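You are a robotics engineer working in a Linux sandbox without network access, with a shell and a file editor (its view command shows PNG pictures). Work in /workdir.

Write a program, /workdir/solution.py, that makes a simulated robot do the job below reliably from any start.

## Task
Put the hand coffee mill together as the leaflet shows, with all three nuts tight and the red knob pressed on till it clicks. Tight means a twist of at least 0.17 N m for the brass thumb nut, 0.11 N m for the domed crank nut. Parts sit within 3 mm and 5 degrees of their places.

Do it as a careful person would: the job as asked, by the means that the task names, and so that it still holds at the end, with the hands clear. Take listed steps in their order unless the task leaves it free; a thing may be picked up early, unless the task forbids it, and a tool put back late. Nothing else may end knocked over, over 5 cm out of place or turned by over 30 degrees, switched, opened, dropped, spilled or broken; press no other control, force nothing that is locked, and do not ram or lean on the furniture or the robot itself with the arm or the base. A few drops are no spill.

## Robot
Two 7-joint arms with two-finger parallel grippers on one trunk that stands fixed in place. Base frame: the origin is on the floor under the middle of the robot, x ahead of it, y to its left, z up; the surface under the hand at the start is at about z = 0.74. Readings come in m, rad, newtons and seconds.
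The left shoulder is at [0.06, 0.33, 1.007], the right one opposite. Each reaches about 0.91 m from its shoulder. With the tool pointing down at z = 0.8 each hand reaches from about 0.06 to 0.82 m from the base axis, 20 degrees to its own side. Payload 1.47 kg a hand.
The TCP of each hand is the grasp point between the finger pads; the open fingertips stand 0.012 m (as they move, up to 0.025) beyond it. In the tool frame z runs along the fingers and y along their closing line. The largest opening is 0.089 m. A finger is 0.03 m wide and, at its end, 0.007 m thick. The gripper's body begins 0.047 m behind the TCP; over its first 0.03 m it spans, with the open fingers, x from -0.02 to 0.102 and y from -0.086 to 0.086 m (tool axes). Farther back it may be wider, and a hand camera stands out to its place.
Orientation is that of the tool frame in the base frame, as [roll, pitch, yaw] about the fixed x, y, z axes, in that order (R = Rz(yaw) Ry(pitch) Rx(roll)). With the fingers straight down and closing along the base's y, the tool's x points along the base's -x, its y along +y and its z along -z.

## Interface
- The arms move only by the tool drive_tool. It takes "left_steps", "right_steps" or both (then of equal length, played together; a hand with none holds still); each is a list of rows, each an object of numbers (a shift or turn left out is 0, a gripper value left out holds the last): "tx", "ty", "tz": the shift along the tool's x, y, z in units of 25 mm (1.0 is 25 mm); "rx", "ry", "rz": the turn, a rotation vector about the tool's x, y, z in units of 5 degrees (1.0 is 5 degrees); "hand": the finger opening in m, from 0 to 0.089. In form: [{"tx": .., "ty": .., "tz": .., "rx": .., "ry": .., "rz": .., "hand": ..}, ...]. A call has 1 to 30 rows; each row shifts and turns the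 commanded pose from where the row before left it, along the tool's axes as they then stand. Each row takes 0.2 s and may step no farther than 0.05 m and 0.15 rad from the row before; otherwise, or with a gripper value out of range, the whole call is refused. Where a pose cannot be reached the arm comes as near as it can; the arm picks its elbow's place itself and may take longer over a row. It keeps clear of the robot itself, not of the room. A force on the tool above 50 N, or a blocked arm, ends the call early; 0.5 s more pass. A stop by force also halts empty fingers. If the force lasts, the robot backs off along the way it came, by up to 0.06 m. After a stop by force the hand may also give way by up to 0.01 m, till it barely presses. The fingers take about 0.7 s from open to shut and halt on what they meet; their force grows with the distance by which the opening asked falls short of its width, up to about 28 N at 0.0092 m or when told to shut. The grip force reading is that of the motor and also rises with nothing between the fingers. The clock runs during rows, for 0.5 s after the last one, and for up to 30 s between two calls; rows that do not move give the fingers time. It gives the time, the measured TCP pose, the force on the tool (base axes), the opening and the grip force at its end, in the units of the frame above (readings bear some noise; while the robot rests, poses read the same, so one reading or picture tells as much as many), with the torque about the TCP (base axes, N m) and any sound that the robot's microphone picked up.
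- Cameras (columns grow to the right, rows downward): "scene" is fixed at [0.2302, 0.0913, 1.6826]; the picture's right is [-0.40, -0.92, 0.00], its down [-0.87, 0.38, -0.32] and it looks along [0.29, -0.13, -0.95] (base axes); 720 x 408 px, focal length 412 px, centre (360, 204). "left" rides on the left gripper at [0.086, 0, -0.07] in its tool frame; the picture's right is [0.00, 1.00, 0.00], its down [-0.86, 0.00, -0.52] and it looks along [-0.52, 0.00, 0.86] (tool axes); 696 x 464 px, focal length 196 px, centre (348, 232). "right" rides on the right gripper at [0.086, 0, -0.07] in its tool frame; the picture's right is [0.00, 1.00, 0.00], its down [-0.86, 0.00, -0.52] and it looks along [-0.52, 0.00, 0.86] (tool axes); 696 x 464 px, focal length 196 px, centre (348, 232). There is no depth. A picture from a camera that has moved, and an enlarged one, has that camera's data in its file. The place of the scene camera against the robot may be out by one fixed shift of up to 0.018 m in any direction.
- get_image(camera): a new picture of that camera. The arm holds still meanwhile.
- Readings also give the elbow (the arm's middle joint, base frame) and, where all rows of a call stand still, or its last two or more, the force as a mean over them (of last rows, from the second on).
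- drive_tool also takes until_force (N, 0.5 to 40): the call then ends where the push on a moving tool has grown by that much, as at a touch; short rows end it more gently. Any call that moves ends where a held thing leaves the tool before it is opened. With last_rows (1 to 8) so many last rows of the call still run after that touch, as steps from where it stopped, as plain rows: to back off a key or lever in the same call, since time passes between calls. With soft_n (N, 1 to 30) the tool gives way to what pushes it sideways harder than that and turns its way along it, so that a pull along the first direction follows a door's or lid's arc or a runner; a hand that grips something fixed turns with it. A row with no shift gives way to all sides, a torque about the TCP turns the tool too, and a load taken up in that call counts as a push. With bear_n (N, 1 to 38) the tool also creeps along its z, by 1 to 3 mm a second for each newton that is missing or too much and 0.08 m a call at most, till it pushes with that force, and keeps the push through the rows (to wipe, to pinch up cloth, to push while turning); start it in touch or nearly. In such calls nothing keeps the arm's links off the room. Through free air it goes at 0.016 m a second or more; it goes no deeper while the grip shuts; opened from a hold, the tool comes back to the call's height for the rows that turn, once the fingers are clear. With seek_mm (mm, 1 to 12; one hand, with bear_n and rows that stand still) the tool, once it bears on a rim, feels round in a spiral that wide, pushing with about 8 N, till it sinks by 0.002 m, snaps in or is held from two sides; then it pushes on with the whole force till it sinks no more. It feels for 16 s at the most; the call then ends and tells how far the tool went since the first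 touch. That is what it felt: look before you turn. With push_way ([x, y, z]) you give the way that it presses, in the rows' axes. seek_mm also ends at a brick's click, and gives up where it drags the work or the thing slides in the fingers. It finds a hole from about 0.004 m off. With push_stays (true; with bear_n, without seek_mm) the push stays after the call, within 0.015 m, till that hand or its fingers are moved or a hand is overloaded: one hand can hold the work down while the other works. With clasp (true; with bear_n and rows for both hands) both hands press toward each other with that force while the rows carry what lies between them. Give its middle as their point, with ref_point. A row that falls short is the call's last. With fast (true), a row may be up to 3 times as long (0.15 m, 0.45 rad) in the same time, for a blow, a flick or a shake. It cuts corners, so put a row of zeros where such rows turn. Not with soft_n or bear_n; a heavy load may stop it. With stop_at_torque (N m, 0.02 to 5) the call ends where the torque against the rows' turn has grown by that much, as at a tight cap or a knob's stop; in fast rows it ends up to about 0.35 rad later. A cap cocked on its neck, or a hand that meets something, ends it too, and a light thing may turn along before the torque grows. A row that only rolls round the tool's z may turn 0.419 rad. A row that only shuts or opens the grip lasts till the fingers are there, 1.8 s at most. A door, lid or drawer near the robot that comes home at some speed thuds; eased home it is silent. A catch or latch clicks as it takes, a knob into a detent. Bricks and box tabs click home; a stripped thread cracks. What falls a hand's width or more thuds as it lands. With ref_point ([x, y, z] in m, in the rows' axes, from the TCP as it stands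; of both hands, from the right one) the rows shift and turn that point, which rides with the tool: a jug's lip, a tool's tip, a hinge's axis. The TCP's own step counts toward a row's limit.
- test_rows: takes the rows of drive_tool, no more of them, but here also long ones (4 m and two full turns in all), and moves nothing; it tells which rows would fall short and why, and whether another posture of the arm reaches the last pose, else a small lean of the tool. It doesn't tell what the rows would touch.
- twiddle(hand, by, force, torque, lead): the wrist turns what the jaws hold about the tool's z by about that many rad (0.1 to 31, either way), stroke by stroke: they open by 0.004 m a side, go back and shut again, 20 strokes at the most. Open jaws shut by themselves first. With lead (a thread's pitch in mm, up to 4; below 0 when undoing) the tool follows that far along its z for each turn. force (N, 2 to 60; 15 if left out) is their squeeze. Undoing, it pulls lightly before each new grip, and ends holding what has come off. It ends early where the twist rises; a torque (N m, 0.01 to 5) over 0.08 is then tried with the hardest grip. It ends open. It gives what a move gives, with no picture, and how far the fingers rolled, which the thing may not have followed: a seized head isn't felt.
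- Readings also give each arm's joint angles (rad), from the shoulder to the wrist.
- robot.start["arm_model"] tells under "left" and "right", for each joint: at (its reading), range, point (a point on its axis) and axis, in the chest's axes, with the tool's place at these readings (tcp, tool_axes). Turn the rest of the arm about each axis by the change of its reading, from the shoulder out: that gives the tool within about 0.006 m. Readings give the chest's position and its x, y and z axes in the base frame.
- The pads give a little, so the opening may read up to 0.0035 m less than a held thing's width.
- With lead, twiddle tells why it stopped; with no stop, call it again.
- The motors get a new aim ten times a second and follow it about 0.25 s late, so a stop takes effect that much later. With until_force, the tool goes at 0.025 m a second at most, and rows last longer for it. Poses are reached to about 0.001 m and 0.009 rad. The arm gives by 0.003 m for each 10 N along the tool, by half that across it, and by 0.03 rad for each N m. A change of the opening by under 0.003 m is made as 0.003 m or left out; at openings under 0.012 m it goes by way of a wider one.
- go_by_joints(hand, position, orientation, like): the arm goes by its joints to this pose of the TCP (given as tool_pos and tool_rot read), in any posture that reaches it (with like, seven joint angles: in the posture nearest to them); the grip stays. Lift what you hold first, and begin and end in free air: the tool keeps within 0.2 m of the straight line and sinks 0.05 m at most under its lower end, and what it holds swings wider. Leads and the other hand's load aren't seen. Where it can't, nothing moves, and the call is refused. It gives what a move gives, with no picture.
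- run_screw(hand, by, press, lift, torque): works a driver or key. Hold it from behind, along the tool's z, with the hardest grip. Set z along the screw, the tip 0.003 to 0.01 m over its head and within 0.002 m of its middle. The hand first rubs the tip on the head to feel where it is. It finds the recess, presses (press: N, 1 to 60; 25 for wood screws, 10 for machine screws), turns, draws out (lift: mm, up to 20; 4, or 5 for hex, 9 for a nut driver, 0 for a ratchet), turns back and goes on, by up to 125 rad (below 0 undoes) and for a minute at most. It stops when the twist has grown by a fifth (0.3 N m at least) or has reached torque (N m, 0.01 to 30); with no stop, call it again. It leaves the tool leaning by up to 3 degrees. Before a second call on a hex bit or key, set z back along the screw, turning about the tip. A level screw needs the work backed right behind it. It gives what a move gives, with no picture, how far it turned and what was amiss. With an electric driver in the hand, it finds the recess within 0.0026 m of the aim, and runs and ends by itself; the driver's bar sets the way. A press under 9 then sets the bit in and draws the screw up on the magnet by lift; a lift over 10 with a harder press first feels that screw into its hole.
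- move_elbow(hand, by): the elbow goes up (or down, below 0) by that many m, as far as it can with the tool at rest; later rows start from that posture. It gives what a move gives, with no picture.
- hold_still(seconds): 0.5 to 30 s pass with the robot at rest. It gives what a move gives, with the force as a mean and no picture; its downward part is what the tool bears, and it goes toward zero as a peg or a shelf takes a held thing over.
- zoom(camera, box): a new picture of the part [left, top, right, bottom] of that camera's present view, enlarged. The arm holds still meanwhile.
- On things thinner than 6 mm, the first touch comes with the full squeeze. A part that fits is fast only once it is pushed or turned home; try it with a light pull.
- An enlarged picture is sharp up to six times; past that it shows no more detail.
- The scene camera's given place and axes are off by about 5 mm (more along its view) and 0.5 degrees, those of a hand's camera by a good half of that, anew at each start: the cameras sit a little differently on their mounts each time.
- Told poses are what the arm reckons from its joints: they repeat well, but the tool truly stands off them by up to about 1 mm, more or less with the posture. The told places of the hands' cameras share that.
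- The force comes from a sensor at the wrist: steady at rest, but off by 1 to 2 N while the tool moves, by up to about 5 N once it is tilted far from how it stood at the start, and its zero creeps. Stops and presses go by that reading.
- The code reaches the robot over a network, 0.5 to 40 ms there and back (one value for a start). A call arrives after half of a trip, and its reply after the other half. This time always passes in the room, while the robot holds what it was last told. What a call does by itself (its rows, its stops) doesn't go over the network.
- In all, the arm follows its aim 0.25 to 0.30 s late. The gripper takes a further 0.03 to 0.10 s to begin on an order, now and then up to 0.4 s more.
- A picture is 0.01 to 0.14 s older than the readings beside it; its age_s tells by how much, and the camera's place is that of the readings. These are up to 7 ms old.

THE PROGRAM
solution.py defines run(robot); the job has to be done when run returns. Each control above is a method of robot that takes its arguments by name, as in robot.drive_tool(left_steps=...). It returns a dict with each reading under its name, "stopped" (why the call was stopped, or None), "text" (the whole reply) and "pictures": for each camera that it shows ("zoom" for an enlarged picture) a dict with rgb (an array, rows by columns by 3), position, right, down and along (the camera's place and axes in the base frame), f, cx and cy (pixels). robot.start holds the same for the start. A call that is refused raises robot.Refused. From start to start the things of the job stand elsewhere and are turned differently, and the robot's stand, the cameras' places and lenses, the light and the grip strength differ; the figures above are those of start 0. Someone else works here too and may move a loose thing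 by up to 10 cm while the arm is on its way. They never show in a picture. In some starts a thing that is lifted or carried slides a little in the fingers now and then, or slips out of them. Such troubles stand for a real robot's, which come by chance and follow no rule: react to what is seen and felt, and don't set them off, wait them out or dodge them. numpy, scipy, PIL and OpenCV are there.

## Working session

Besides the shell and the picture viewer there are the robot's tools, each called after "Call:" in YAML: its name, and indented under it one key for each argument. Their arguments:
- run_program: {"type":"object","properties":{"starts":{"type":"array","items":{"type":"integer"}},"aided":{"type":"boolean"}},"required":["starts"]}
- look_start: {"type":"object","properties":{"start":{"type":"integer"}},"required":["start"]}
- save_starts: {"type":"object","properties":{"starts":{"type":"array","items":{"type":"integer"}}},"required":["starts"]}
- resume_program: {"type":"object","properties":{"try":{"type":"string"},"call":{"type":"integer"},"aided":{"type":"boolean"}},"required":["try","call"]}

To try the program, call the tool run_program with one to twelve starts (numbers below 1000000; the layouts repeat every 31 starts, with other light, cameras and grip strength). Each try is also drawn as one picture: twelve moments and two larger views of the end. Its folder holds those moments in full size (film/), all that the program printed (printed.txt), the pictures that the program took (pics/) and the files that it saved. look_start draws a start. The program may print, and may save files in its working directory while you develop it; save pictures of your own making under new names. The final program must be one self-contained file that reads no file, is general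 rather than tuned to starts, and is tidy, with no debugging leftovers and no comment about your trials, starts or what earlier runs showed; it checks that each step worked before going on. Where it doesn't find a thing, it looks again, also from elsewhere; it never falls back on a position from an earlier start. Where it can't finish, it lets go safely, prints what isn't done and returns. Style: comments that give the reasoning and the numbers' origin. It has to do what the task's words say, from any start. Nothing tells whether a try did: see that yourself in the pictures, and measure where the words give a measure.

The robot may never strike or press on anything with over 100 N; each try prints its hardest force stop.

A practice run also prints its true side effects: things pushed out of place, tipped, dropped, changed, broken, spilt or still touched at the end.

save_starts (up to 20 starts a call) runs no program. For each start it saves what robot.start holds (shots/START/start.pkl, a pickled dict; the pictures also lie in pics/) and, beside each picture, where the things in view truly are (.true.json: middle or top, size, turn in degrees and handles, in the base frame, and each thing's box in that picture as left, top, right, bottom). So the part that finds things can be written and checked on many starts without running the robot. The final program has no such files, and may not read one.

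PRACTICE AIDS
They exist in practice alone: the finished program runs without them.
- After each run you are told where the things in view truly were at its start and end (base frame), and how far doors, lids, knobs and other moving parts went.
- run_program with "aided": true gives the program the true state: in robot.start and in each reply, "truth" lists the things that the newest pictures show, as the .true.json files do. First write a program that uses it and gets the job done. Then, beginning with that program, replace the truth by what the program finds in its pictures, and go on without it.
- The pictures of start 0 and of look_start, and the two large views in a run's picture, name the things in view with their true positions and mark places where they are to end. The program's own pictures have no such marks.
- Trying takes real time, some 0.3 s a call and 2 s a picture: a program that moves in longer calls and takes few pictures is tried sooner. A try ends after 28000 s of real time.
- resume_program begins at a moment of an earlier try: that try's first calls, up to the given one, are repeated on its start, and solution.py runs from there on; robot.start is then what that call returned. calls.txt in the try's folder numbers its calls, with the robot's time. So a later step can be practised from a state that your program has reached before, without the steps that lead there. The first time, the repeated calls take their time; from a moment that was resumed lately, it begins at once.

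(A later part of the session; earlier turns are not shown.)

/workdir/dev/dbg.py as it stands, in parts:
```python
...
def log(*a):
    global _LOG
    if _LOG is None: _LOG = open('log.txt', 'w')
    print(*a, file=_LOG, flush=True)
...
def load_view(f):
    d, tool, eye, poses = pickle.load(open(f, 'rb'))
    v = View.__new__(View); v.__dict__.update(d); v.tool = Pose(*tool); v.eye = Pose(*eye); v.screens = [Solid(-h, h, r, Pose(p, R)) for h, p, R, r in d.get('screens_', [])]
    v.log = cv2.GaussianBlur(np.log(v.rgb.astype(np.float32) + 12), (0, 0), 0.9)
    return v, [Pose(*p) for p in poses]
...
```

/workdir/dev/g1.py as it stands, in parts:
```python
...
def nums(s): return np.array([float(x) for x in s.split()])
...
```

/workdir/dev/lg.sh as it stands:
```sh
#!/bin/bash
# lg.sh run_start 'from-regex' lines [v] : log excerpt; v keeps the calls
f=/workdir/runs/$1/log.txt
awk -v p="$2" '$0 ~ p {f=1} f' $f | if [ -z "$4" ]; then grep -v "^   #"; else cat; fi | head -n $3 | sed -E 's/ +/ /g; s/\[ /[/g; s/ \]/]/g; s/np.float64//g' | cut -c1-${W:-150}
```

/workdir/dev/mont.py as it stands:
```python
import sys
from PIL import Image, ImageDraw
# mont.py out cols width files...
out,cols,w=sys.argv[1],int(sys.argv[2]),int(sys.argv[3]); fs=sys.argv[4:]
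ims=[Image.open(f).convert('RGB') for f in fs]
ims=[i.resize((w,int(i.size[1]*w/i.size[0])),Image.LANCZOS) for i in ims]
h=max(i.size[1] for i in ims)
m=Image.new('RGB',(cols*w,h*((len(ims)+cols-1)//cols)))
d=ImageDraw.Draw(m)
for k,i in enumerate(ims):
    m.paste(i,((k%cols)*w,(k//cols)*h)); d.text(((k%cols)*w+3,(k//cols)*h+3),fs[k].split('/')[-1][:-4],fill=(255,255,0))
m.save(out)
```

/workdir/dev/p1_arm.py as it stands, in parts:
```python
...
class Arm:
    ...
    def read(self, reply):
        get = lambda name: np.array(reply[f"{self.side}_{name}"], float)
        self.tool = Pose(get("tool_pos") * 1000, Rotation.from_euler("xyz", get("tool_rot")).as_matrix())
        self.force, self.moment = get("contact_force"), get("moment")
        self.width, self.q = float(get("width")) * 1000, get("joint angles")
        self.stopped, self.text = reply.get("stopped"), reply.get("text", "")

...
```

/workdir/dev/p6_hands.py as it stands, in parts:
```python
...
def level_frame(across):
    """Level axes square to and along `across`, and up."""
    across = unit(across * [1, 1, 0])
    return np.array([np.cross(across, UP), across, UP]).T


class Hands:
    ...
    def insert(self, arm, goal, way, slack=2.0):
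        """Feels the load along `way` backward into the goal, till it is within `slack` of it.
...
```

View /tmp/m1.png

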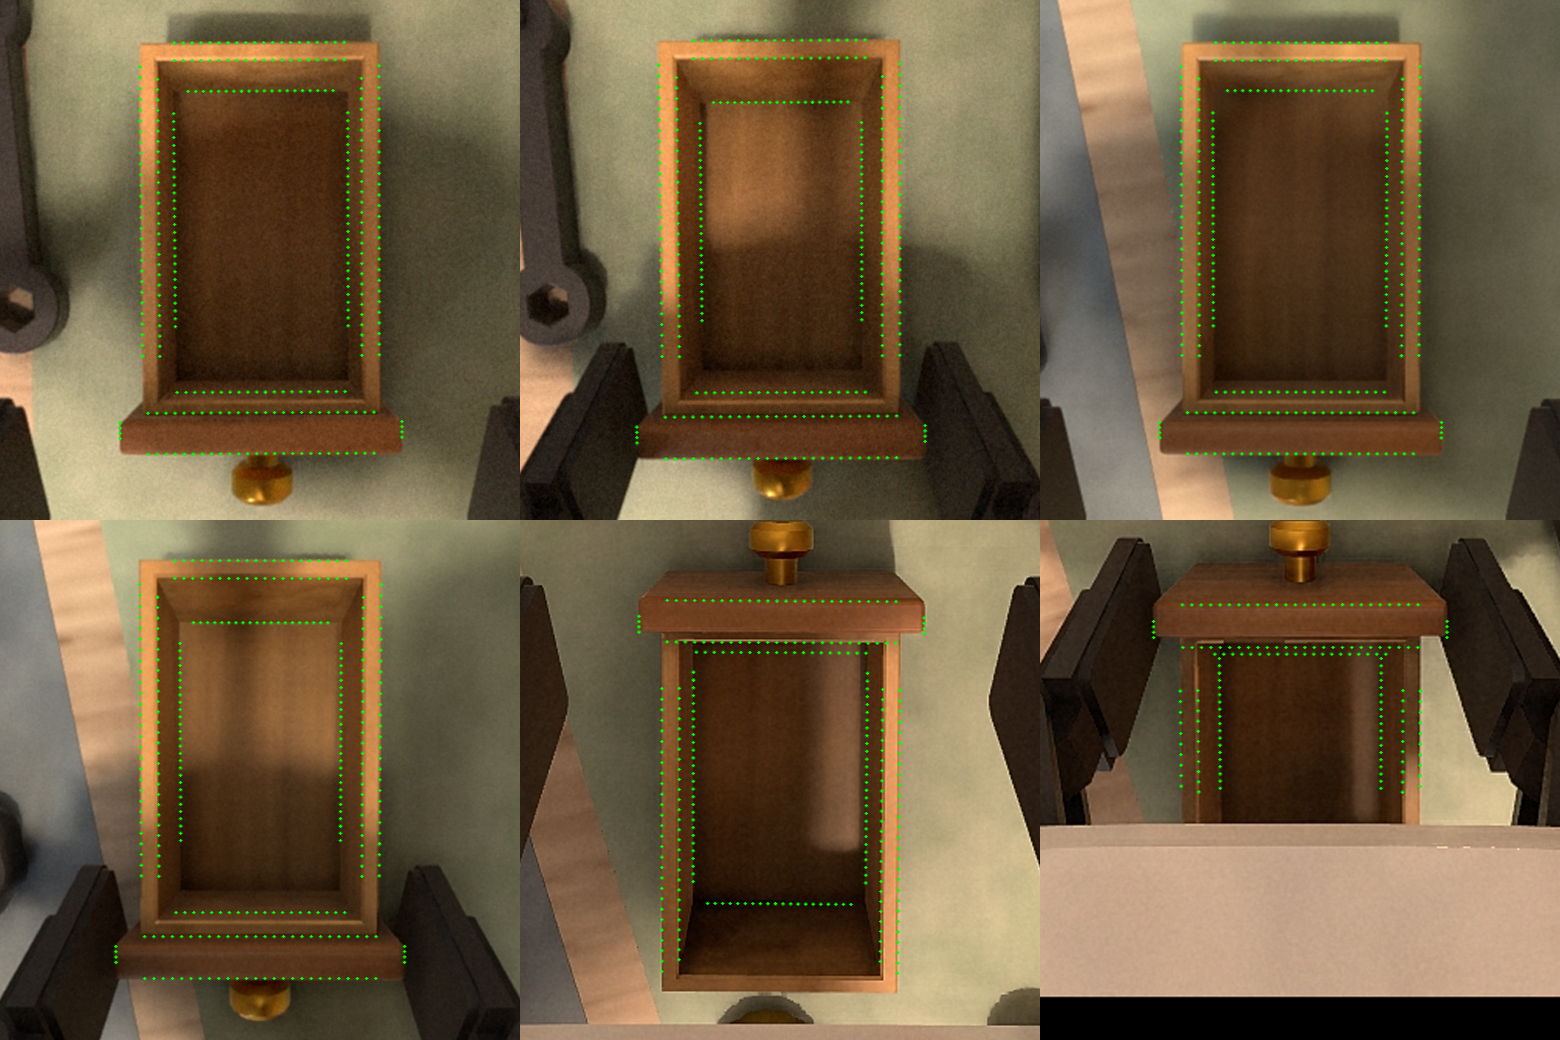

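```bash
cd /workdir; python3 - <<'E'
import glob,re,collections
D=collections.defaultdict(list); A=collections.defaultdict(list)
for f in sorted(glob.glob('runs/041*/log.txt')+glob.glob('runs/039*/log.txt')):
    last=None
    for l in open(f):
        m=re.match(r'insert (.*?) (\d+) \[.*?\] short (\S+)',l)
        if m:
            if last is None: last=[m[1],[]]
            last[1].append(float(m[3]))
        elif not l.startswith('  ') and last:
            D[last[0]].append('/'.join(map(str,last[1][:3]))+('..%d..%s'%(len(last[1]),last[1][-1]) if len(last[1])>3 else '')); last=None
        m=re.match(r'after (.*?) \[(.*?)\] sup (\S+)',l)
        if m: A[m[1]].append(m[3]+'(%.1f)'%float(m[2].split()[2]))
for k in D: print(k,*D[k])
print()
for k in A: print(k,*A[k])
E
grep -h "^plate\|^drawer" runs/041*/log.txt | cut -c1-30 | tr '\n' ' '; W=200 dev/lg.sh 041_start46 '== put the crank' 50
```

```text
drawer 27.4/-3.9 22.9/1.4 24.6/1.1 23.3/-2.6 29.7/20.4/19.3 -4.7 62.9/62.7/62.5..16..60.5 19.8 30.2/23.6/22.6..15..18.6 -3.8 26.5/23.6/22.8..10..19.3 -5.3 -4.1
ring burr -0.5 -0.6 -0.9 -0.2 10.1/9.1/11.0..4..-0.8 10.4/9.2/-0.5 8.7/9.3/9.2..12..1.9 9.5/8.8/10.0..11..-0.6 9.1/9.0/11.0..4..-0.9 -0.2 -0.8 9.0/8.3/8.3..12..-0.5
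spindle -0.2 0.2 -0.6 -0.1 5.5/0.5 46.1/45.8/46.2..25..6.1 -0.1 2.2/2.0 -0.2 -1.0 7.8/1.0 4.9/-1.0 -1.0
hopper 19.1/19.3/19.2..16..19.1 0.4 0.4 17.4/0.6 0.1 17.5/16.7/15.1..8..0.3 18.0/18.1/18.1..21..12.0 18.0/0.1 18.1/0.1 0.1
thumb nut 0.0 4.3/3.9/4.2..4..-0.4 4.0/2.7/-1.1 0.1 3.1/3.6/-1.5 0.9 4.3/4.1/3.5..4..-0.4 4.0/4.2/-0.6 4.4/3.9/3.7..4..-0.3 -1.3 3.9/-0.7 -0.7 4.0/3.7/3.8..4..-0.8 4.0/4.5/4.9..4..0.6 0.4
bush -0.7 7.4/-0.4 -0.5 -0.5 -0.7 -0.5 -0.2
cover -0.3 0.1 0.1 0.1 -0.0 0.1 -0.3
collar -1.8 -1.1 -1.7 -1.4 -2.3 -1.3 -0.6
crank -0.7 9.9/9.6/9.8..16..10.9 -0.2 -1.3 -0.8 -1.3 -0.4 4.1/-1.1
domed nut -0.4 -0.3 -0.3 -0.1 -0.3 -0.4
knob -2.6 -0.7 -1.0 -1.1 -0.1

ring burr 0.74(0.4) 0.46(-1.1) 0.80(-0.2) 0.58(0.4) 0.67(-0.7) 0.77(-0.8) 0.48(-0.2) 0.66(-0.5) 0.68(0.0) 0.68(-1.2) 0.79(-1.0) 0.70(-0.5)
spindle 0.56(1.8) 0.52(1.8) 0.73(0.3) 0.53(0.1) 0.54(2.8) 0.62(1.2) 0.58(2.2) 0.65(2.4) 0.71(0.7) 0.63(1.5) 0.52(0.5) 0.75(1.0)
hopper 0.68(0.6) 0.58(0.2) 0.63(0.6) 0.61(0.5) 0.73(0.2) 0.66(1.5) 0.58(0.5) 0.82(1.1)
thumb nut 0.73(0.8) 0.80(0.9) 0.84(-0.7) 0.87(0.5) 0.75(0.2) 0.81(0.9) 0.77(0.4) 0.84(0.2) 0.82(0.9) 0.80(0.2) 0.88(0.3) 0.78(0.3) 0.76(0.5) 0.84(0.3) 0.88(1.4)
bush 0.85(1.5) 0.90(-0.1) 0.82(1.8) 0.86(1.2) 0.81(1.5) 0.87(-0.1) 0.82(0.4)
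cover 0.64(0.1) 0.68(-0.5) 0.43(-1.1) 0.68(-0.1) 0.61(0.4) 0.37(-2.1) 0.63(-0.7)
collar 0.68(-0.9) 0.69(-0.9) 0.69(-0.7) 0.77(-0.9) 0.69(-1.2) 0.66(-1.2) 0.62(-1.2)
crank 0.55(-1.0) 0.56(-1.3) 0.51(-1.2) 0.42(-1.2) 0.48(1.1) 0.59(-0.1) 0.28(0.7)
domed nut 0.80(0.3) 0.77(0.2) 0.72(0.5) 0.81(2.0) 0.74(0.1) 0.75(0.0)
plate 1.4318973698151012 drawer [-71.52  -0.58  32.93] plate 3.1086090984815202 plate 4.264457989865218 drawer [-71.43   0.46  33.33] plate 3.8664109138176856 drawer [-71.12  -0.37  32.63] plate 2.468160152946507 drawer [-71.37   0.44  32.53] plate 3.3548858984220944 drawer [-71.61  -0.98  32.93] plate 2.7068274904310785 drawer [-70.78  -0.46  33.93] plate 1.265564959519179 drawer [-71.38   0.65  32.63] == put the crank on call 413 clock 771.6 real 1466 cpu 113
hexagon 9.654488411049885 [0.2 0.2 0.] [0.9 0.85 0.81 0.77 0.67 0.66 0.64]
plan crank 6.7 ('left', 30, -157)
look crank [464.89 230.35 740.] [-2.42 -2.39 -0.] -0.4 sup 0.72 colour 0.84
look crank [464.64 230.51 740.] [-0.25 0.16 -0.] 0.0 sup 0.75 colour 0.96
 T crank arm [429. 226. 813.] -173.0 [102. 25. 27.]
gauge crank [-0.17 -0.22 0.24] [-0.55 23.07 1.71] sup [0.74 0.74 0.71 0.64] 
 T crank arm [648. 62. 1004.] -50.0 [102. 25. 27.]
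 T crank arm [660. 58. 963.] -51.0 [102. 25. 27.]
gauge crank [-1.29 -0.01 -0.28] [-0.83 138.57 -29.98] sup [0.33 0.59 0.56 0.47] SLID
mill [668.81 61.68 740.] [0.9 -1.22 -0.] -2.1 sup 0.61
 T crank arm [694. 35. 952.] -48.0 [102. 25. 27.]
 T crank arm [693. 34. 946.] -48.0 [102. 25. 27.]
 T crank arm [693. 35. 922.] -48.0 [102. 25. 27.]
insert crank 0 [0. 0. 0.] short 4.1 [-0.5 0.4 0.6]
 T crank arm [693. 35. 924.] -48.0 [102. 25. 27.]
 T crank arm [694. 34. 914.] -48.0 [102. 25. 27.]
insert crank 1 [0. 0. 0.] short -1.1 [-0.3 0. 1.5]
 T crank arm [695. 33. 910.] -48.0 [102. 25. 27.]
after crank [0.63 -0.37 0.65] sup 0.28
TROUBLE put the crank on the crank is not on its seat
mill? [668.63 63.9 740.] -2.4 match 0.51 sup 0.54
 T crank arm [690. 29. 912.] -56.0 [102. 25. 27.]
search crank 0.47 [689. 33. 902.] 0.38 [692. 29. 923.] 0.34 [638. 100. 847.] 0.33 [684. 38. 893.]
inspect crank [689.46 32.1 895.84] tilt 169 sup 0.68 colour 0.98 2:0.45 3:0.33 169:0.68 169:0.32
== put the crank on call 452 clock 849.5 real 1621 cpu 131
 T wooden hopper cover [669. 62. 880.] -83.0 [60. 60. 11.]
hexagon 3.9578899188572856 [0.5 -1.9 0.] [0.8 0.74 0.69 0.62 0.59 0.57 0.56]
plan crank 16.0 ('left', 90, -57)
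 T crank arm [687. 27. 912.] -61.0 [102. 25. 27.]
look crank [668.45 60.39 916.63] [-1.45 -1.41 0.] 0.8 sup 0.47 colour 1.00
look crank [668.69 59.84 916.63] [0.24 -0.54 0.] 0.2 sup 0.57 colour 0.98
TROUBLE put the crank on the fingers did not close on the crank
mill? [668.85 63.84 740.] -2.3 match 0.46 sup 0.43
search crank 0.48 [688. 30. 902.] 0.39 [693. 18. 847.] 0.35 [689. 30. 923.] 0.34 [682. 36. 894.]
inspect crank [687.54 30.43 895.52] tilt 168 sup 0.67 colour 0.99 1:0.40 0:0.32 168:0.67 168:0.22
== put the crank on call 476 clock 901.4 real 1718 cpu 149
hexagon 2.781388067126965 [-1. -2.8 0.] [0.73 0.71 0.64 0.62 0.59 0.56 0.53]
plan crank 15.8 ('left', 90, -61)
look crank [668.7 60.16 916.51] [-1.56 -1.22 -0.] 0.6 sup 0.63 colour 0.97
look crank [668.42 60.03 916.51] [-0.28 -0.13 -0.] -0.1 sup 0.64 colour 0.99
TROUBLE put the crank on the fingers did not close on the crank
mill? [666.85 61.86 740.] -3.6 match 0.44 sup 0.38
search crank 0.48 [687. 30. 902.] 0.36 [686. 45. 894.] 0.35 [688. 30. 923.] 0.35 [624. 137. 753.]
inspect crank [686.86 30.91 894.55] tilt 167 sup 0.70 colour 0.99 3:0.42 2:0.32 167:0.70 168:0.26
== put the crank on call 499 clock 948.2 real 1798 cpu 165
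hexagon -0.5847223798053391 [2.3 0.5 0.] [0.74 0.71 0.68 0.65 0.61 0.55 0.53]
plan crank inf None
plan crank inf None
plan crank inf None
```

```bash
cd /workdir/runs/041_start46/ov; ls *.jpg | sed -n 100,116p | tr '\n' ' '; python3 ../../../dev/mont.py /tmp/m1.png 3 520 102_held.jpg 103_mill.jpg 104_after.jpg 107_search.jpg 108_insp.jpg 109_insp.jpg
```

```text
100_look.jpg 101_held.jpg 102_held.jpg 103_mill.jpg 104_after.jpg 105_wide.jpg 106_mill.jpg 107_search.jpg 108_insp.jpg 109_insp.jpg 110_hex.jpg 111_look.jpg 112_look.jpg 113_wide.jpg 114_mill.jpg 115_search.jpg 116_insp.jpg 
```

View /tmp/m1.png

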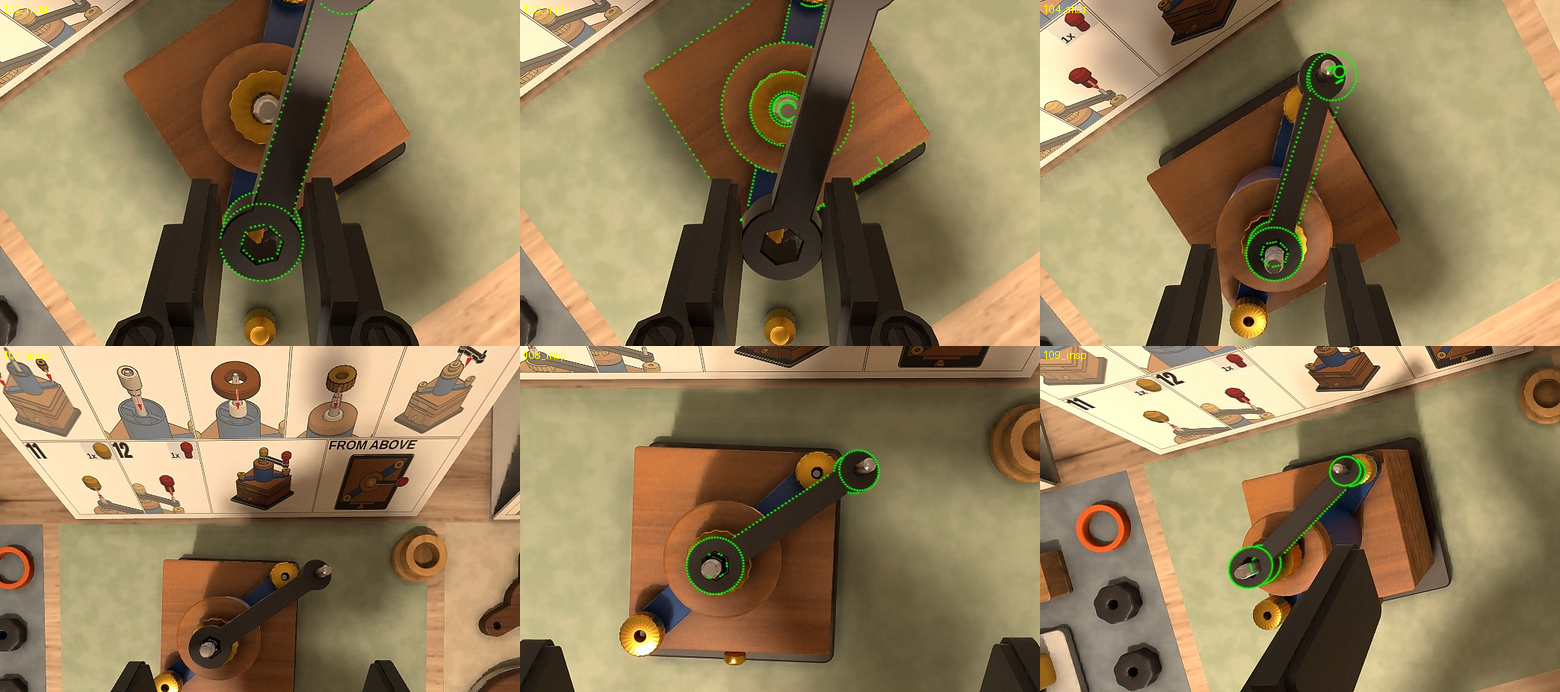

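```bash
cd /workdir; W=170 dev/lg.sh 041_start33 '== put the hopper' 32 | grep -v "^ T"; echo ---36; W=170 dev/lg.sh 041_start36 '^found' 75 | grep -v "^ T" | grep -v "^insert\|^gauge"
```

```text
== put the hopper on call 170 clock 289.2 real 498 cpu 58
plan hopper 5.0 ('right', 30, 60)
look hopper [638.3 -168.57 740.] [-0.51 1.2 -0.] 0.2 sup 0.70 colour 0.79
TROUBLE put the hopper on the fingers met something above the hopper
mill? [668.96 -35.66 740.] 0.4 match 0.60 sup 0.61
search hopper 0.51 [639. -171. 765.] 0.43 [641. -179. 770.] 0.39 [637. -170. 766.] 0.35 [646. -159. 770.]
inspect hopper [638.74 -170.38 763.23] tilt 1 sup 0.74 colour 0.59 1:0.74 1:0.74 89:0.25 91:0.27 179:0.40 179:0.33
== put the hopper on call 188 clock 316.5 real 551 cpu 78
plan hopper 5.0 ('right', 30, 60)
look hopper [647.55 -180.42 738.23] [8.75 -9.79 -0.] 0.9 sup 0.09 colour 0.00
TROUBLE put the hopper on the hopper is not where it was
mill? [668.71 -36.33 740.] 0.4 match 0.61 sup 0.65
search hopper
inspect hopper [660.09 -167.15 783.34] tilt 179 sup 0.09 colour 0.00 1:0.05 1:0.05 89:0.09 88:0.08 179:0.07 179:0.09
search hopper
search hopper 0.75 [578. -245. 765.] 0.36 [581. -236. 766.] 0.31 [567. -249. 766.] 0.30 [580. -255. 770.]
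inspect hopper [575.63 -245.84 769.91] tilt 2 sup 0.46 colour 0.62 2:0.46 2:0.45 91:0.24 89:0.20 179:0.21 179:0.24
== put the hopper on call 216 clock 387.9 real 665 cpu 118
plan hopper 5.0 ('right', 30, -102)
look hopper [574.84 -247.65 744.92] [-0.42 -1.11 0.] 1.2 sup 0.31 colour 0.81
look hopper [575.49 -246.11 744.92] [0.66 1.53 -0.] -0.9 sup 0.33 colour 0.61
gauge hopper [2.84 0.09 -4.96] [-1.36 -35.88 -26.79] sup [0.62 0.68 0.66 0.71] SLID
gauge hopper [1.33 -0.26 -0.17] [-4.73 -24.66 19.72] sup [0.79 0.81 0.73 0.8] 
mill [668.58 -34.6 740.] [-0.13 1.72 -0.] 0.4 sup 0.67
---36
found drawer [554.7 120.6 740.] [0.66 0.5 0.24] 0.6595418720199162
found ring burr [856.98 -298.66 740.] [0.49 0.32 0.28] 0.4934960568155081
found hopper [620.05 -174.15 740.] [0.68 0.17 0.] 0.6836168991274205
found thumb nut [412.76 26.03 740.] [0.78 0.67 0.54] 0.6652185702196862
found thumb nut [461.42 128.11 740.] [0.78 0.67 0.54] 0.782870042957487
found bush [487.74 -60.07 740.] [0.83 0.23 0.23] 0.8333587324893845
found cover [717.85 110.02 740.] [0.83 0.33 0.26] 0.8282059197987416
found collar [475.96 -268.2 740.] [0.63 0.26 0.19] 0.6298046056844255
found crank [579.67 186.52 740.] [0.66 0.28 0.23] 0.6571512540753696
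found domed nut [379.27 -277.7 740.] [0.63 0.57 0.53] 0.5343135678675949
found knob [480.12 53.95 753.28] [0.61 0. 0.] 0.606836114838814
found spindle's rest [676.02 -287.1 740.] [0.42 0.25 0.23] 0.4229653569236442
== lead the drawer into its slot call 41 clock 98.0 real 196 cpu 38
plan bush 3.7 ('left', 30, 8)
look bush [487.61 -58.94 740.] [-0.13 1.13 -0.] -0.0 sup 0.97 colour 0.73
look bush [487.59 -59.11 740.] [-0.02 -0.17 -0.] -0.0 sup 0.91 colour 0.49
plan drawer 4.5 ('right', 30, 0)
look drawer [544.44 118.1 740.] [-10.26 -2.51 -0.] -0.5 sup 0.30 colour 0.69
look drawer [534.18 118.21 740.] [-10.26 0.12 0.] -0.0 sup 0.34 colour 0.78
TROUBLE lead the drawer into its slot the drawer has moved
mill? [669.27 -35.36 740.] 0.0 match 0.72 sup 0.77
search drawer 0.52 [556. 117. 760.] 0.44 [555. 118. 760.] 0.43 [659. -63. 845.] 0.43 [663. -98. 845.]
inspect drawer [569.41 117.11 760.69] tilt 1 sup 0.64 colour 0.86 3:0.61 1:0.64 179:0.57 179:0.41
== lead the drawer into its slot call 76 clock 179.6 real 303 cpu 55
plan drawer 7.7 ('left', 18, -180)
look drawer [607.19 117.06 740.83] [8.02 -0.02 -0.] 0.1 sup 0.67 colour 0.83
look drawer [605.71 116.86 740.83] [-1.48 -0.2 -0.] -0.0 sup 0.53 colour 0.81
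TROUBLE lead the drawer into its slot the fingers did not close on the drawer
mill? [668.54 -34.3 740.] 0.2 match 0.73 sup 0.74
search drawer 0.58 [555. 118. 760.] 0.53 [556. 117. 760.] 0.48 [576. 117. 760.] 0.45 [650. 6. 900.]
inspect drawer [554.92 117.5 761.58] tilt 1 sup 0.78 colour 0.99 1:0.78 2:0.59 179:0.51 179:0.50
== lead the drawer into its slot call 96 clock 219.5 real 372 cpu 66
plan drawer 4.9 ('right', 30, 1)
look drawer [526.74 116.6 741.63] [1.53 -0.33 -0.] -0.2 sup 0.47 colour 0.95
look drawer [526.7 116.94 741.63] [-0.04 0.34 -0.] -0.2 sup 0.46 colour 0.92
mill [670.12 -34.97 740.] [1.58 -0.66 -0.] -0.1 sup 0.76
plate 2.468160152946507
== push the drawer home call 118 clock 265.3 real 447 cpu 68
mill [669.51 -34.69 740.] [-0.62 0.28 0.] 0.1 sup 0.81
drawer [-71.37 0.44 32.53]
== put the ring burr in call 124 clock 276.2 real 459 cpu 69
plan ring burr inf None
plan ring burr inf None
plan spindle 3.8 ('right', 30, -38)
look spindle [672.9 -285. 752.] [-3.12 2.1 -0.] 0.0 sup 0.51 colour 0.84
look spindle [672.8 -284.78 752.] [-0.1 0.22 0.] 0.0 sup 0.53 colour 0.81
plan ring burr 13.6 ('right', 52, -8)
TROUBLE put the ring burr in the right arm has no free way to [846. -297. 841.]
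mill? [669.94 -35.38 740.] 0.1 match 0.68 sup 0.78
```

```bash
cd /workdir; echo ---38; W=170 dev/lg.sh 041_start38 '== put the hopper' 60 | grep -v "^ T" | head -42; W=170 dev/lg.sh 041_start38 '== put the bush' 22 | grep -v "^ T"; echo ---40;  W=170 dev/lg.sh 041_start40 '== stand the sp' 60 | grep -v "^ T" | head -34
```

```text
---38
== put the hopper on call 144 clock 268.5 real 448 cpu 56
plan hopper 5.0 ('right', 30, 55)
look hopper [655.14 -287.25 740.] [0.5 1.68 -0.] 0.5 sup 0.75 colour 0.73
TROUBLE put the hopper on the fingers met something above the hopper
mill? [717.37 -135.14 740.] 2.9 match 0.49 sup 0.46
search hopper 0.50 [655. -288. 765.] 0.42 [658. -297. 770.] 0.33 [654. -288. 766.] 0.23 [662. -299. 766.]
inspect hopper [655.21 -288.79 764.77] tilt 0 sup 0.76 colour 0.92 1:0.75 0:0.76 90:0.26 90:0.22 179:0.39 179:0.44
== put the hopper on call 162 clock 295.9 real 496 cpu 75
plan hopper 4.9 ('right', 30, 56)
look hopper [654.8 -287.61 739.77] [-0.4 1.39 -0.] 0.2 sup 0.74 colour 0.71
look hopper [655. -287.6 739.77] [0.2 0.01 -0.] 0.1 sup 0.72 colour 0.84
gauge hopper [-0.42 0.11 -0.02] [0.36 2.2 -2.07] sup [0.75 0.79 0.72 0.68] 
gauge hopper [0.81 -0.11 0.29] [-0.44 -15.74 3.] sup [0.81 0.81 0.6 0.73] 
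mill [718.57 -135.2 740.] [1.2 -0.06 -0.] 2.6 sup 0.52
insert hopper 0 [0. 0. 0.] short 18.0 [-0.4 0.2 1.]
insert hopper 1 [0. 0. 0.] short 18.1 [0.3 0.9 1.6]
insert hopper 2 [0. 0.8 0.] short 18.1 [0.1 0.6 1.7]
insert hopper 3 [-0.69 0.4 0.] short 18.0 [0.1 0.5 1.9]
insert hopper 4 [-0.69 -0.4 0.] short 17.1 [0.3 0.3 0.7]
insert hopper 5 [-0. -0.8 0.] short 12.9 [3. 0.4 0.6]
insert hopper 1 [0. 0. 0.] short 13.1 [1.4 0.1 2.1]
insert hopper 2 [0. 0.8 0.] short 13.0 [4.1 0. 0.9]
insert hopper 3 [-0.69 0.4 0.] short 13.3 [3.9 -0.4 1.5]
insert hopper 4 [-0.69 -0.4 0.] short 13.6 [4.2 -0.4 0.7]
insert hopper 5 [-0. -0.8 0.] short 13.6 [1.6 -0.5 2.4]
insert hopper 6 [0.69 -0.4 0.] short 13.3 [1.6 0.9 1.1]
insert hopper 7 [0.69 0.4 0.] short 13.1 [1.3 0.2 1.7]
insert hopper 8 [0. 1.7 0.] short 13.4 [2.3 -1. 2.1]
insert hopper 9 [-1.2 1.2 0.] short 14.1 [3.2 -0.9 1.8]
insert hopper 10 [-1.7 0. 0.] short 13.9 [4.3 0.1 0.3]
insert hopper 11 [-1.2 -1.2 0.] short 13.8 [4.1 0. 0.4]
insert hopper 12 [-0. -1.7 0.] short 13.8 [2.4 1.1 1.2]
insert hopper 13 [1.2 -1.2 0.] short 13.1 [1.6 1.2 1.2]
insert hopper 14 [1.7 -0. 0.] short 11.3 [3. 0.7 -0.3]
insert hopper 15 [1.2 1.2 0.] short 12.0 [3.2 -0.5 1.7]
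TROUBLE put the hopper on the hopper does not go in
mill? [718.58 -135.55 740.] 0.0 match 0.49 sup 0.59
== put the hopper on call 228 clock 413.9 real 699 cpu 82
plan hopper 4.9 ('right', 30, -165)
look hopper [340.76 105.92 740.27] [0.75 0.65 -0.] -0.8 sup 0.69 colour 0.94
look hopper [340.73 105.94 740.27] [-0.03 0.02 -0.] -0.1 sup 0.68 colour 0.95
gauge hopper [1.48 0.12 -0.95] [1.05 -24.32 15.84] sup [0.73 0.73 0.69 0.72] 
== put the bush on call 401 clock 744.5 real 1348 cpu 102
plan bush 15.4 ('right', 42, 0)
look bush [899.8 -394.36 740.] [0.48 0.24 0.] -0.0 sup 0.97 colour 0.96
look bush [900.01 -394.23 740.] [0.2 0.13 0.] -0.0 sup 0.97 colour 0.80
gauge bush [-0.32 0.04 0.13] [0.11 -1.04 0.] sup [0.9 0.9 0.89 0.89] 
TROUBLE put the bush on no hand has room at [705. -136. 905.]
mill? [716.92 -135.1 740.] -1.3 match 0.44 sup 0.52
== put the bush on call 422 clock 789.8 real 1434 cpu 108
plan bush 11.4 ('right', 30, -105)
look bush [354.77 0.95 740.] [-0.22 0.75 0.] 0.0 sup 0.92 colour 0.98
look bush [354.67 0.99 740.] [-0.1 0.05 -0.] 0.0 sup 0.80 colour 0.55
gauge bush [0.36 0.03 -0.58] [0.16 -14.65 -0.] sup [0.81 0.81 0.71 0.81] 
---40
== stand the spindle in call 123 clock 237.0 real 415 cpu 62
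plan spindle 3.8 ('right', 30, -22)
look spindle [724.6 -289.22 752.] [8.57 -9.68 -0.] -0.0 sup 0.36 colour 0.29
look spindle [716.65 -280.47 752.] [-7.95 8.74 -0.] -0.0 sup 0.45 colour 0.73
TROUBLE stand the spindle in the spindle has moved
mill? [669.61 -36.46 740.] 0.2 match 0.72 sup 0.57
search spindle 0.47 [719. -281. 816.] 0.37 [679. -122. 752.] 0.35 [715. -278. 804.] 0.28 [799. -147. 752.]
inspect spindle [716.79 -279.47 814.54] tilt 1 sup 0.68 colour 0.96 1:0.68 96:0.15 95:0.19
== stand the spindle in call 143 clock 268.3 real 456 cpu 69
plan spindle 3.8 ('right', 30, -22)
look spindle [717.26 -281.35 750.55] [0.13 -1.11 -0.] 0.0 sup 0.53 colour 0.73
look spindle [717.34 -280.58 750.55] [0.09 0.77 -0.] 0.0 sup 0.51 colour 0.65
gauge spindle [-1.33 0.25 1.39] [3.79 7.79 -0.] sup [0.53 0.52 0.43 0.31] 
gauge spindle [0.03 0.34 -0.65] [4.77 5.95 0.01] sup [0.63 0.65 0.56 0.56] 
mill [670.2 -35.48 740.] [0.59 0.98 -0.] 0.2 sup 0.51
insert spindle 0 [0. 0. 0.] short 4.9 [-0.1 0.3 0.]
insert spindle 1 [0. 0. 0.] short -1.0 [0.3 0.4 0.7]
after spindle [-0.17 0.37 0.47] sup 0.52
== put the hopper on call 164 clock 299.8 real 502 cpu 72
plan hopper 5.0 ('right', 30, 60)
look hopper [636.21 -177.4 740.] [-3.06 -6.63 0.] -0.6 sup 0.11 colour 0.00
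TROUBLE put the hopper on the hopper is not where it was
mill? [669.49 -36.44 740.] 0.1 match 0.60 sup 0.52
search hopper 0.71 [693. -188. 765.] 0.35 [697. -187. 766.] 0.22 [693. -193. 770.] 0.14 [679. -186. 766.]
inspect hopper [692.62 -188.06 764.12] tilt 0 sup 0.69 colour 0.64 0:0.69 0:0.69 92:0.45 92:0.24 179:0.41 179:0.35
== put the hopper on call 180 clock 322.6 real 550 cpu 93
plan hopper 5.0 ('right', 30, 46)
look hopper [692.5 -187.97 739.12] [-0.18 0.29 -0.] -0.2 sup 0.78 colour 0.67
TROUBLE put the hopper on the fingers met something above the hopper
mill? [669.37 -36.9 740.] 0.3 match 0.59 sup 0.50
search hopper 0.53 [693. -188. 765.] 0.35 [694. -198. 770.] 0.32 [693. -188. 766.] 0.22 [696. -179. 770.]
inspect hopper [692.22 -188.02 763.87] tilt 1 sup 0.69 colour 0.65 0:0.68 1:0.69 92:0.45 92:0.26 179:0.39 179:0.34
== put the hopper on call 197 clock 363.8 real 616 cpu 113
plan hopper 5.0 ('right', 30, 46)
```

```bash
cd /workdir; W=210 dev/lg.sh 041_start41 '== lead the drawer' 90 | grep -v "^gauge\|^look" | tail -n +14; ls runs/041_start41/ov/*.jpg | tail -n +22 | xargs -n1 basename | tr '\n' ' '
```

```text
 T grounds drawer [719. 184. 819.] 176.0 [65. 111. 39.]
 T grounds drawer [687. 189. 929.] 176.0 [65. 111. 39.]
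 T grounds drawer [578. 24. 910.] -89.0 [65. 111. 39.]
 T grounds drawer [582. 0. 766.] -62.0 [65. 111. 39.]
TROUBLE lead the drawer into its slot the drawer slipped out of the fingers
mill? [718.39 15.17 740.] 0.1 match 0.72 sup 0.70
search drawer 0.58 [579. -2. 759.] 0.48 [584. -0. 760.] 0.42 [678. 30. 900.] 0.39 [675. -6. 900.]
inspect drawer [584.79 -9.01 770.42] tilt 179 sup 0.51 colour 0.93 2:0.46 2:0.47 179:0.51 179:0.39
== lead the drawer into its slot call 94 clock 198.4 real 341 cpu 63
plan drawer inf None
plan drawer inf None
plan drawer inf None
plan thumb nut 3.8 ('right', 30, 82)
TROUBLE lead the drawer into its slot the fingers met something above the thumb nut
mill? [719.86 15.74 740.] 0.2 match 0.72 sup 0.79
search thumb nut 0.71 [558. -97. 750.] 0.70 [558. -97. 749.] 0.53 [560. -98. 751.] 0.48 [554. -94. 751.]
inspect thumb nut [557.75 -96.73 759.15] tilt 179 sup 0.47 colour 0.94 3:0.43 5:0.39 10:0.45 61:0.28 62:0.22 96:0.14 91:0.20 134:0.29 149:0.30 179:0.47
== lead the drawer into its slot call 112 clock 234.6 real 399 cpu 72
plan drawer inf None
plan drawer inf None
plan drawer inf None
plan thumb nut 12.3 ('left', 150, -135)
 T brass thumb nut [557. -98. 810.] -63.0 [25. 25. 19.]
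TROUBLE lead the drawer into its slot no hand has room at [366. 44. 768.]
 T brass thumb nut [556. -99. 870.] -63.0 [25. 25. 19.]
TROUBLE lead the drawer into its slot no hand has room at [366. 44. 768.]
 T brass thumb nut [555. -99. 930.] -63.0 [25. 25. 19.]
TROUBLE lead the drawer into its slot no hand has room at [366. 44. 768.]
 T brass thumb nut [554. -99. 990.] -63.0 [25. 25. 19.]
022_look.jpg 023_held.jpg 024_wide.jpg 025_mill.jpg 026_search.jpg 027_insp.jpg 028_insp.jpg 029_look.jpg 030_wide.jpg 031_mill.jpg 032_search.jpg 033_insp.jpg 034_insp.jpg 035_look.jpg 036_look.jpg 037_held.jpg 
```

```bash
cd /workdir/runs/041_start41/ov; python3 ../../../dev/mont.py /tmp/m1.png 3 520 026_search.jpg 027_insp.jpg 028_insp.jpg 033_insp.jpg 034_insp.jpg 035_look.jpg
```

```text
(no output)
```

View /tmp/m1.png

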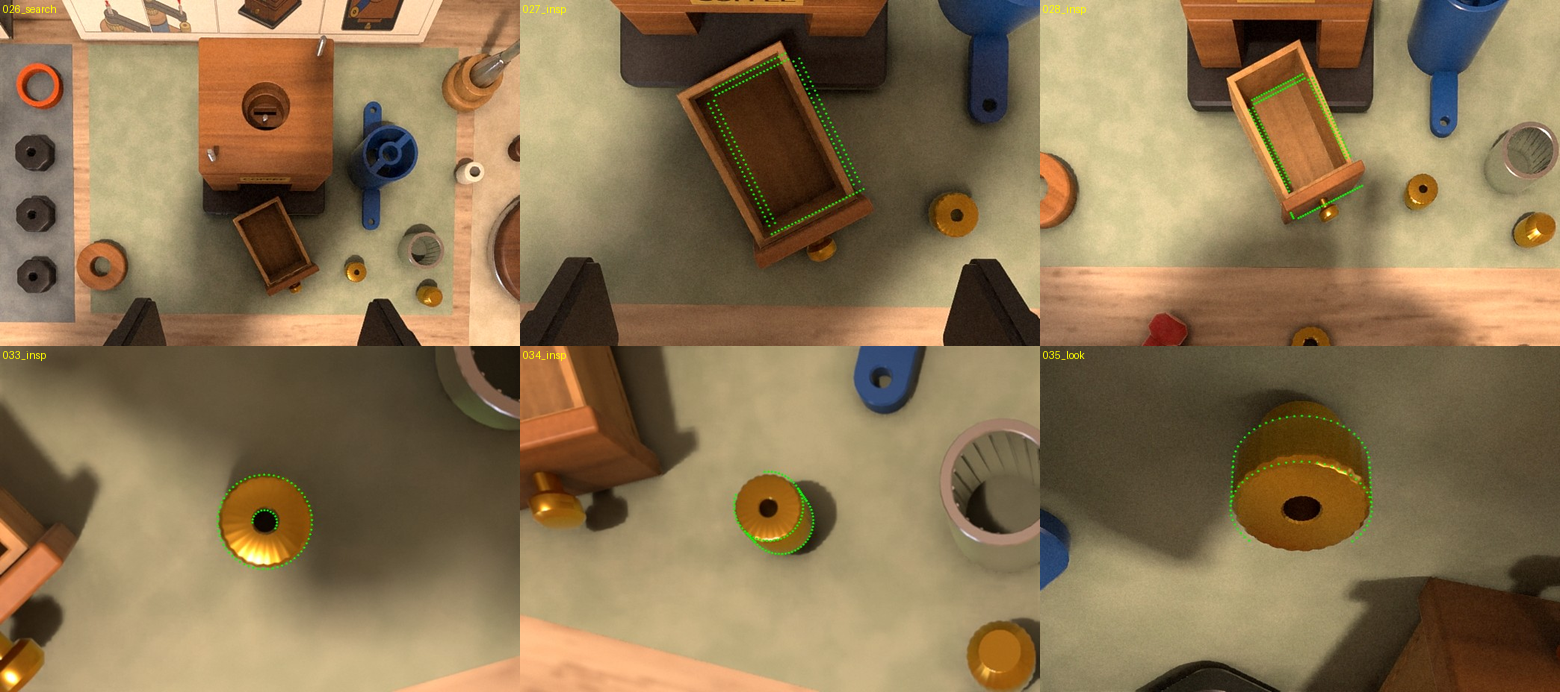

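```bash
cd /workdir; grep -B3 "steps farther" runs/041_start46/log.txt | cut -c1-200 | sed -E 's/ +/ /g'; cat > /tmp/a.py <<'E'
import sys; sys.path.insert(0,'/workdir/dev')
exec(open('/workdir/dev/g1.py').read().split("if __name__")[0])
for d in sorted(glob.glob('/workdir/runs/041_start*')):
    pics=sorted(glob.glob(d+'/ov/*_held.pkl')); k=-1; cur=None; T=None; cal=[]
    for l in open(d+'/log.txt'):
        if l.startswith('camera [' ): cal.append(l.split()[-1])
        if l.startswith('gauge'): k+=1
        m=re.match(r'   #\d+ \S+ (.)',l)
        if m: side=m[1]
        m=re.match(r'mill \[(.*?)\] \[.*?\] (\S+) sup (\S+)',l)
        if m: mill=(nums(m[1]),m[2],m[3])
        m=re.match(r'insert (.*?) (\d+) \[(.*?)\] short (\S+)',l)
        if m and m[1] in ('ring burr','thumb nut','hopper','spindle'):
            if cur is None: cur=[m[1],np.zeros(3),99,0]
            s=float(m[4]); off=nums(m[3]); cur[3]+=1
            if s<cur[2]-3: cur[1]=cur[1]+off; cur[2]=s
        elif not l.startswith('  ') and cur:
            v,(p,)=load_view(pics[k]); fr=level_frame(v.tool.R[:,1])
            print(d[-2:],side,'%-9s'%cur[0],'n',cur[3],'base',cur[1][:2],'tool',(cur[1]@fr)[:2],'bear %.0f'%np.degrees(v.tool.yaw),'mill',*mill[1:],'cal',*cal); cur=None
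E
python3 /tmp/a.py | sed -E 's/ +/ /g' | sort -k3,3 -s
```

```text
 #538 t1036.8 l drive 17 p[318.8 -12.8 889.8] F[0.3, -0.2, 0.9] M[-0.03, 0.07, 0.02] w88.3
 #540 t1041.5 l drive 19 p[ 152.5 38.8 1070. ] F[0.7, -0.3, 0.4] M[-0.02, 0.08, 0.03] w88.3
 #541 t1042.9 l drive 30 p[ 223.5 85.4 1011.4] F[0.4, -0.3, 0.8] M[-0.06, 0.06, 0.04] w88.3 left hand out of reach, approached as far as the arm can: row 4 (row 4: the arm would meet the robot's 
TROUBLE put the crank on row 1 steps farther than a row can; nothing moved
31 r hopper n 1 base [0. 0.] tool [0. 0.] bear 30 mill -0.1 0.55 cal 0.41 0.26
33 r hopper n 8 base [-1.38 0. ] tool [ 1.18 -0.72] bear 31 mill 0.4 0.67 cal 0.54 0.16
38 r hopper n 21 base [ 0. -0.8] tool [0.04 0.8 ] bear 3 mill 2.6 0.52 cal 0.50 0.61
38 r hopper n 2 base [0. 0.] tool [0. 0.] bear 14 mill 0.1 0.59 cal 0.50 0.61
40 r hopper n 2 base [0. 0.] tool [0. 0.] bear 1 mill 0.5 0.52 cal 0.99 0.25
46 r hopper n 1 base [0. 0.] tool [0. 0.] bear 45 mill -0.1 0.59 cal 0.34 0.78
31 l ring burr n 3 base [0. 0.8] tool [ 0.4 -0.69] bear -30 mill 0.0 0.63 cal 0.41 0.26
32 r ring burr n 12 base [-1.2 -1.2] tool [1.64 0.44] bear 30 mill 0.0 0.64 cal 0.35 0.28
33 r ring burr n 11 base [-1.7 0. ] tool [ 1.57 -0.65] bear 22 mill 0.1 0.71 cal 0.54 0.16
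36 l ring burr n 4 base [-0.69 0.4 ] tool [0.8 0. ] bear -31 mill 0.0 0.79 cal 0.23 0.22
38 r ring burr n 1 base [0. 0.] tool [0. 0.] bear 15 mill -0.1 0.79 cal 0.50 0.61
40 l ring burr n 1 base [0. 0.] tool [0. 0.] bear -30 mill 0.0 0.88 cal 0.99 0.25
46 r ring burr n 12 base [-1.2 -1.2] tool [1.64 0.44] bear 30 mill -0.0 0.76 cal 0.34 0.78
31 r spindle n 25 base [-1.2 1.2] tool [ 0.64 -1.57] bear 23 mill 0.2 0.59 cal 0.41 0.26
31 l spindle n 1 base [0. 0.] tool [0. 0.] bear -30 mill -0.1 0.54 cal 0.41 0.26
32 r spindle n 2 base [0. 0.] tool [0. 0.] bear 30 mill -0.2 0.51 cal 0.35 0.28
33 r spindle n 1 base [0. 0.] tool [0. 0.] bear 22 mill 0.1 0.58 cal 0.54 0.16
36 l spindle n 1 base [0. 0.] tool [0. 0.] bear -30 mill 0.3 0.60 cal 0.23 0.22
38 r spindle n 2 base [0. 0.] tool [0. 0.] bear 15 mill 0.1 0.61 cal 0.50 0.61
40 r spindle n 2 base [0. 0.] tool [0. 0.] bear 23 mill 0.2 0.51 cal 0.99 0.25
46 r spindle n 1 base [0. 0.] tool [0. 0.] bear 30 mill -0.1 0.63 cal 0.34 0.78
31 l thumb nut n 1 base [0. 0.] tool [0. 0.] bear -67 mill -0.5 0.57 cal 0.41 0.26
31 r thumb nut n 4 base [-0.69 0.4 ] tool [ 0.09 -0.79] bear 53 mill -0.3 0.43 cal 0.41 0.26
33 l thumb nut n 3 base [0. 0.8] tool [ 0.74 -0.31] bear -67 mill 0.2 0.70 cal 0.54 0.16
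33 r thumb nut n 4 base [-0.69 0.4 ] tool [ 0.1 -0.79] bear 52 mill 1.4 0.56 cal 0.54 0.16
38 l thumb nut n 1 base [0. 0.] tool [0. 0.] bear -38 mill -0.0 0.49 cal 0.50 0.61
38 r thumb nut n 2 base [0. 0.] tool [0. 0.] bear 53 mill -0.2 0.51 cal 0.50 0.61
40 r thumb nut n 1 base [0. 0.] tool [0. 0.] bear -44 mill 0.4 0.61 cal 0.99 0.25
40 r thumb nut n 4 base [-0.69 0.4 ] tool [ 0.1 -0.79] bear 53 mill 0.6 0.46 cal 0.99 0.25
46 r thumb nut n 4 base [-0.69 0.4 ] tool [ 0.3 -0.74] bear 37 mill 0.2 0.62 cal 0.34 0.78
46 r thumb nut n 1 base [0. 0.] tool [0. 0.] bear 53 mill -0.2 0.60 cal 0.34 0.78
```

```bash
cd /workdir/runs; python3 ../dev/mont.py /tmp/m1.png 3 520 $(ls 041_start38/ov/*_mill.jpg | sed -n '3p;4p;5p;6p;7p;12p')
```

```text
(no output)
```

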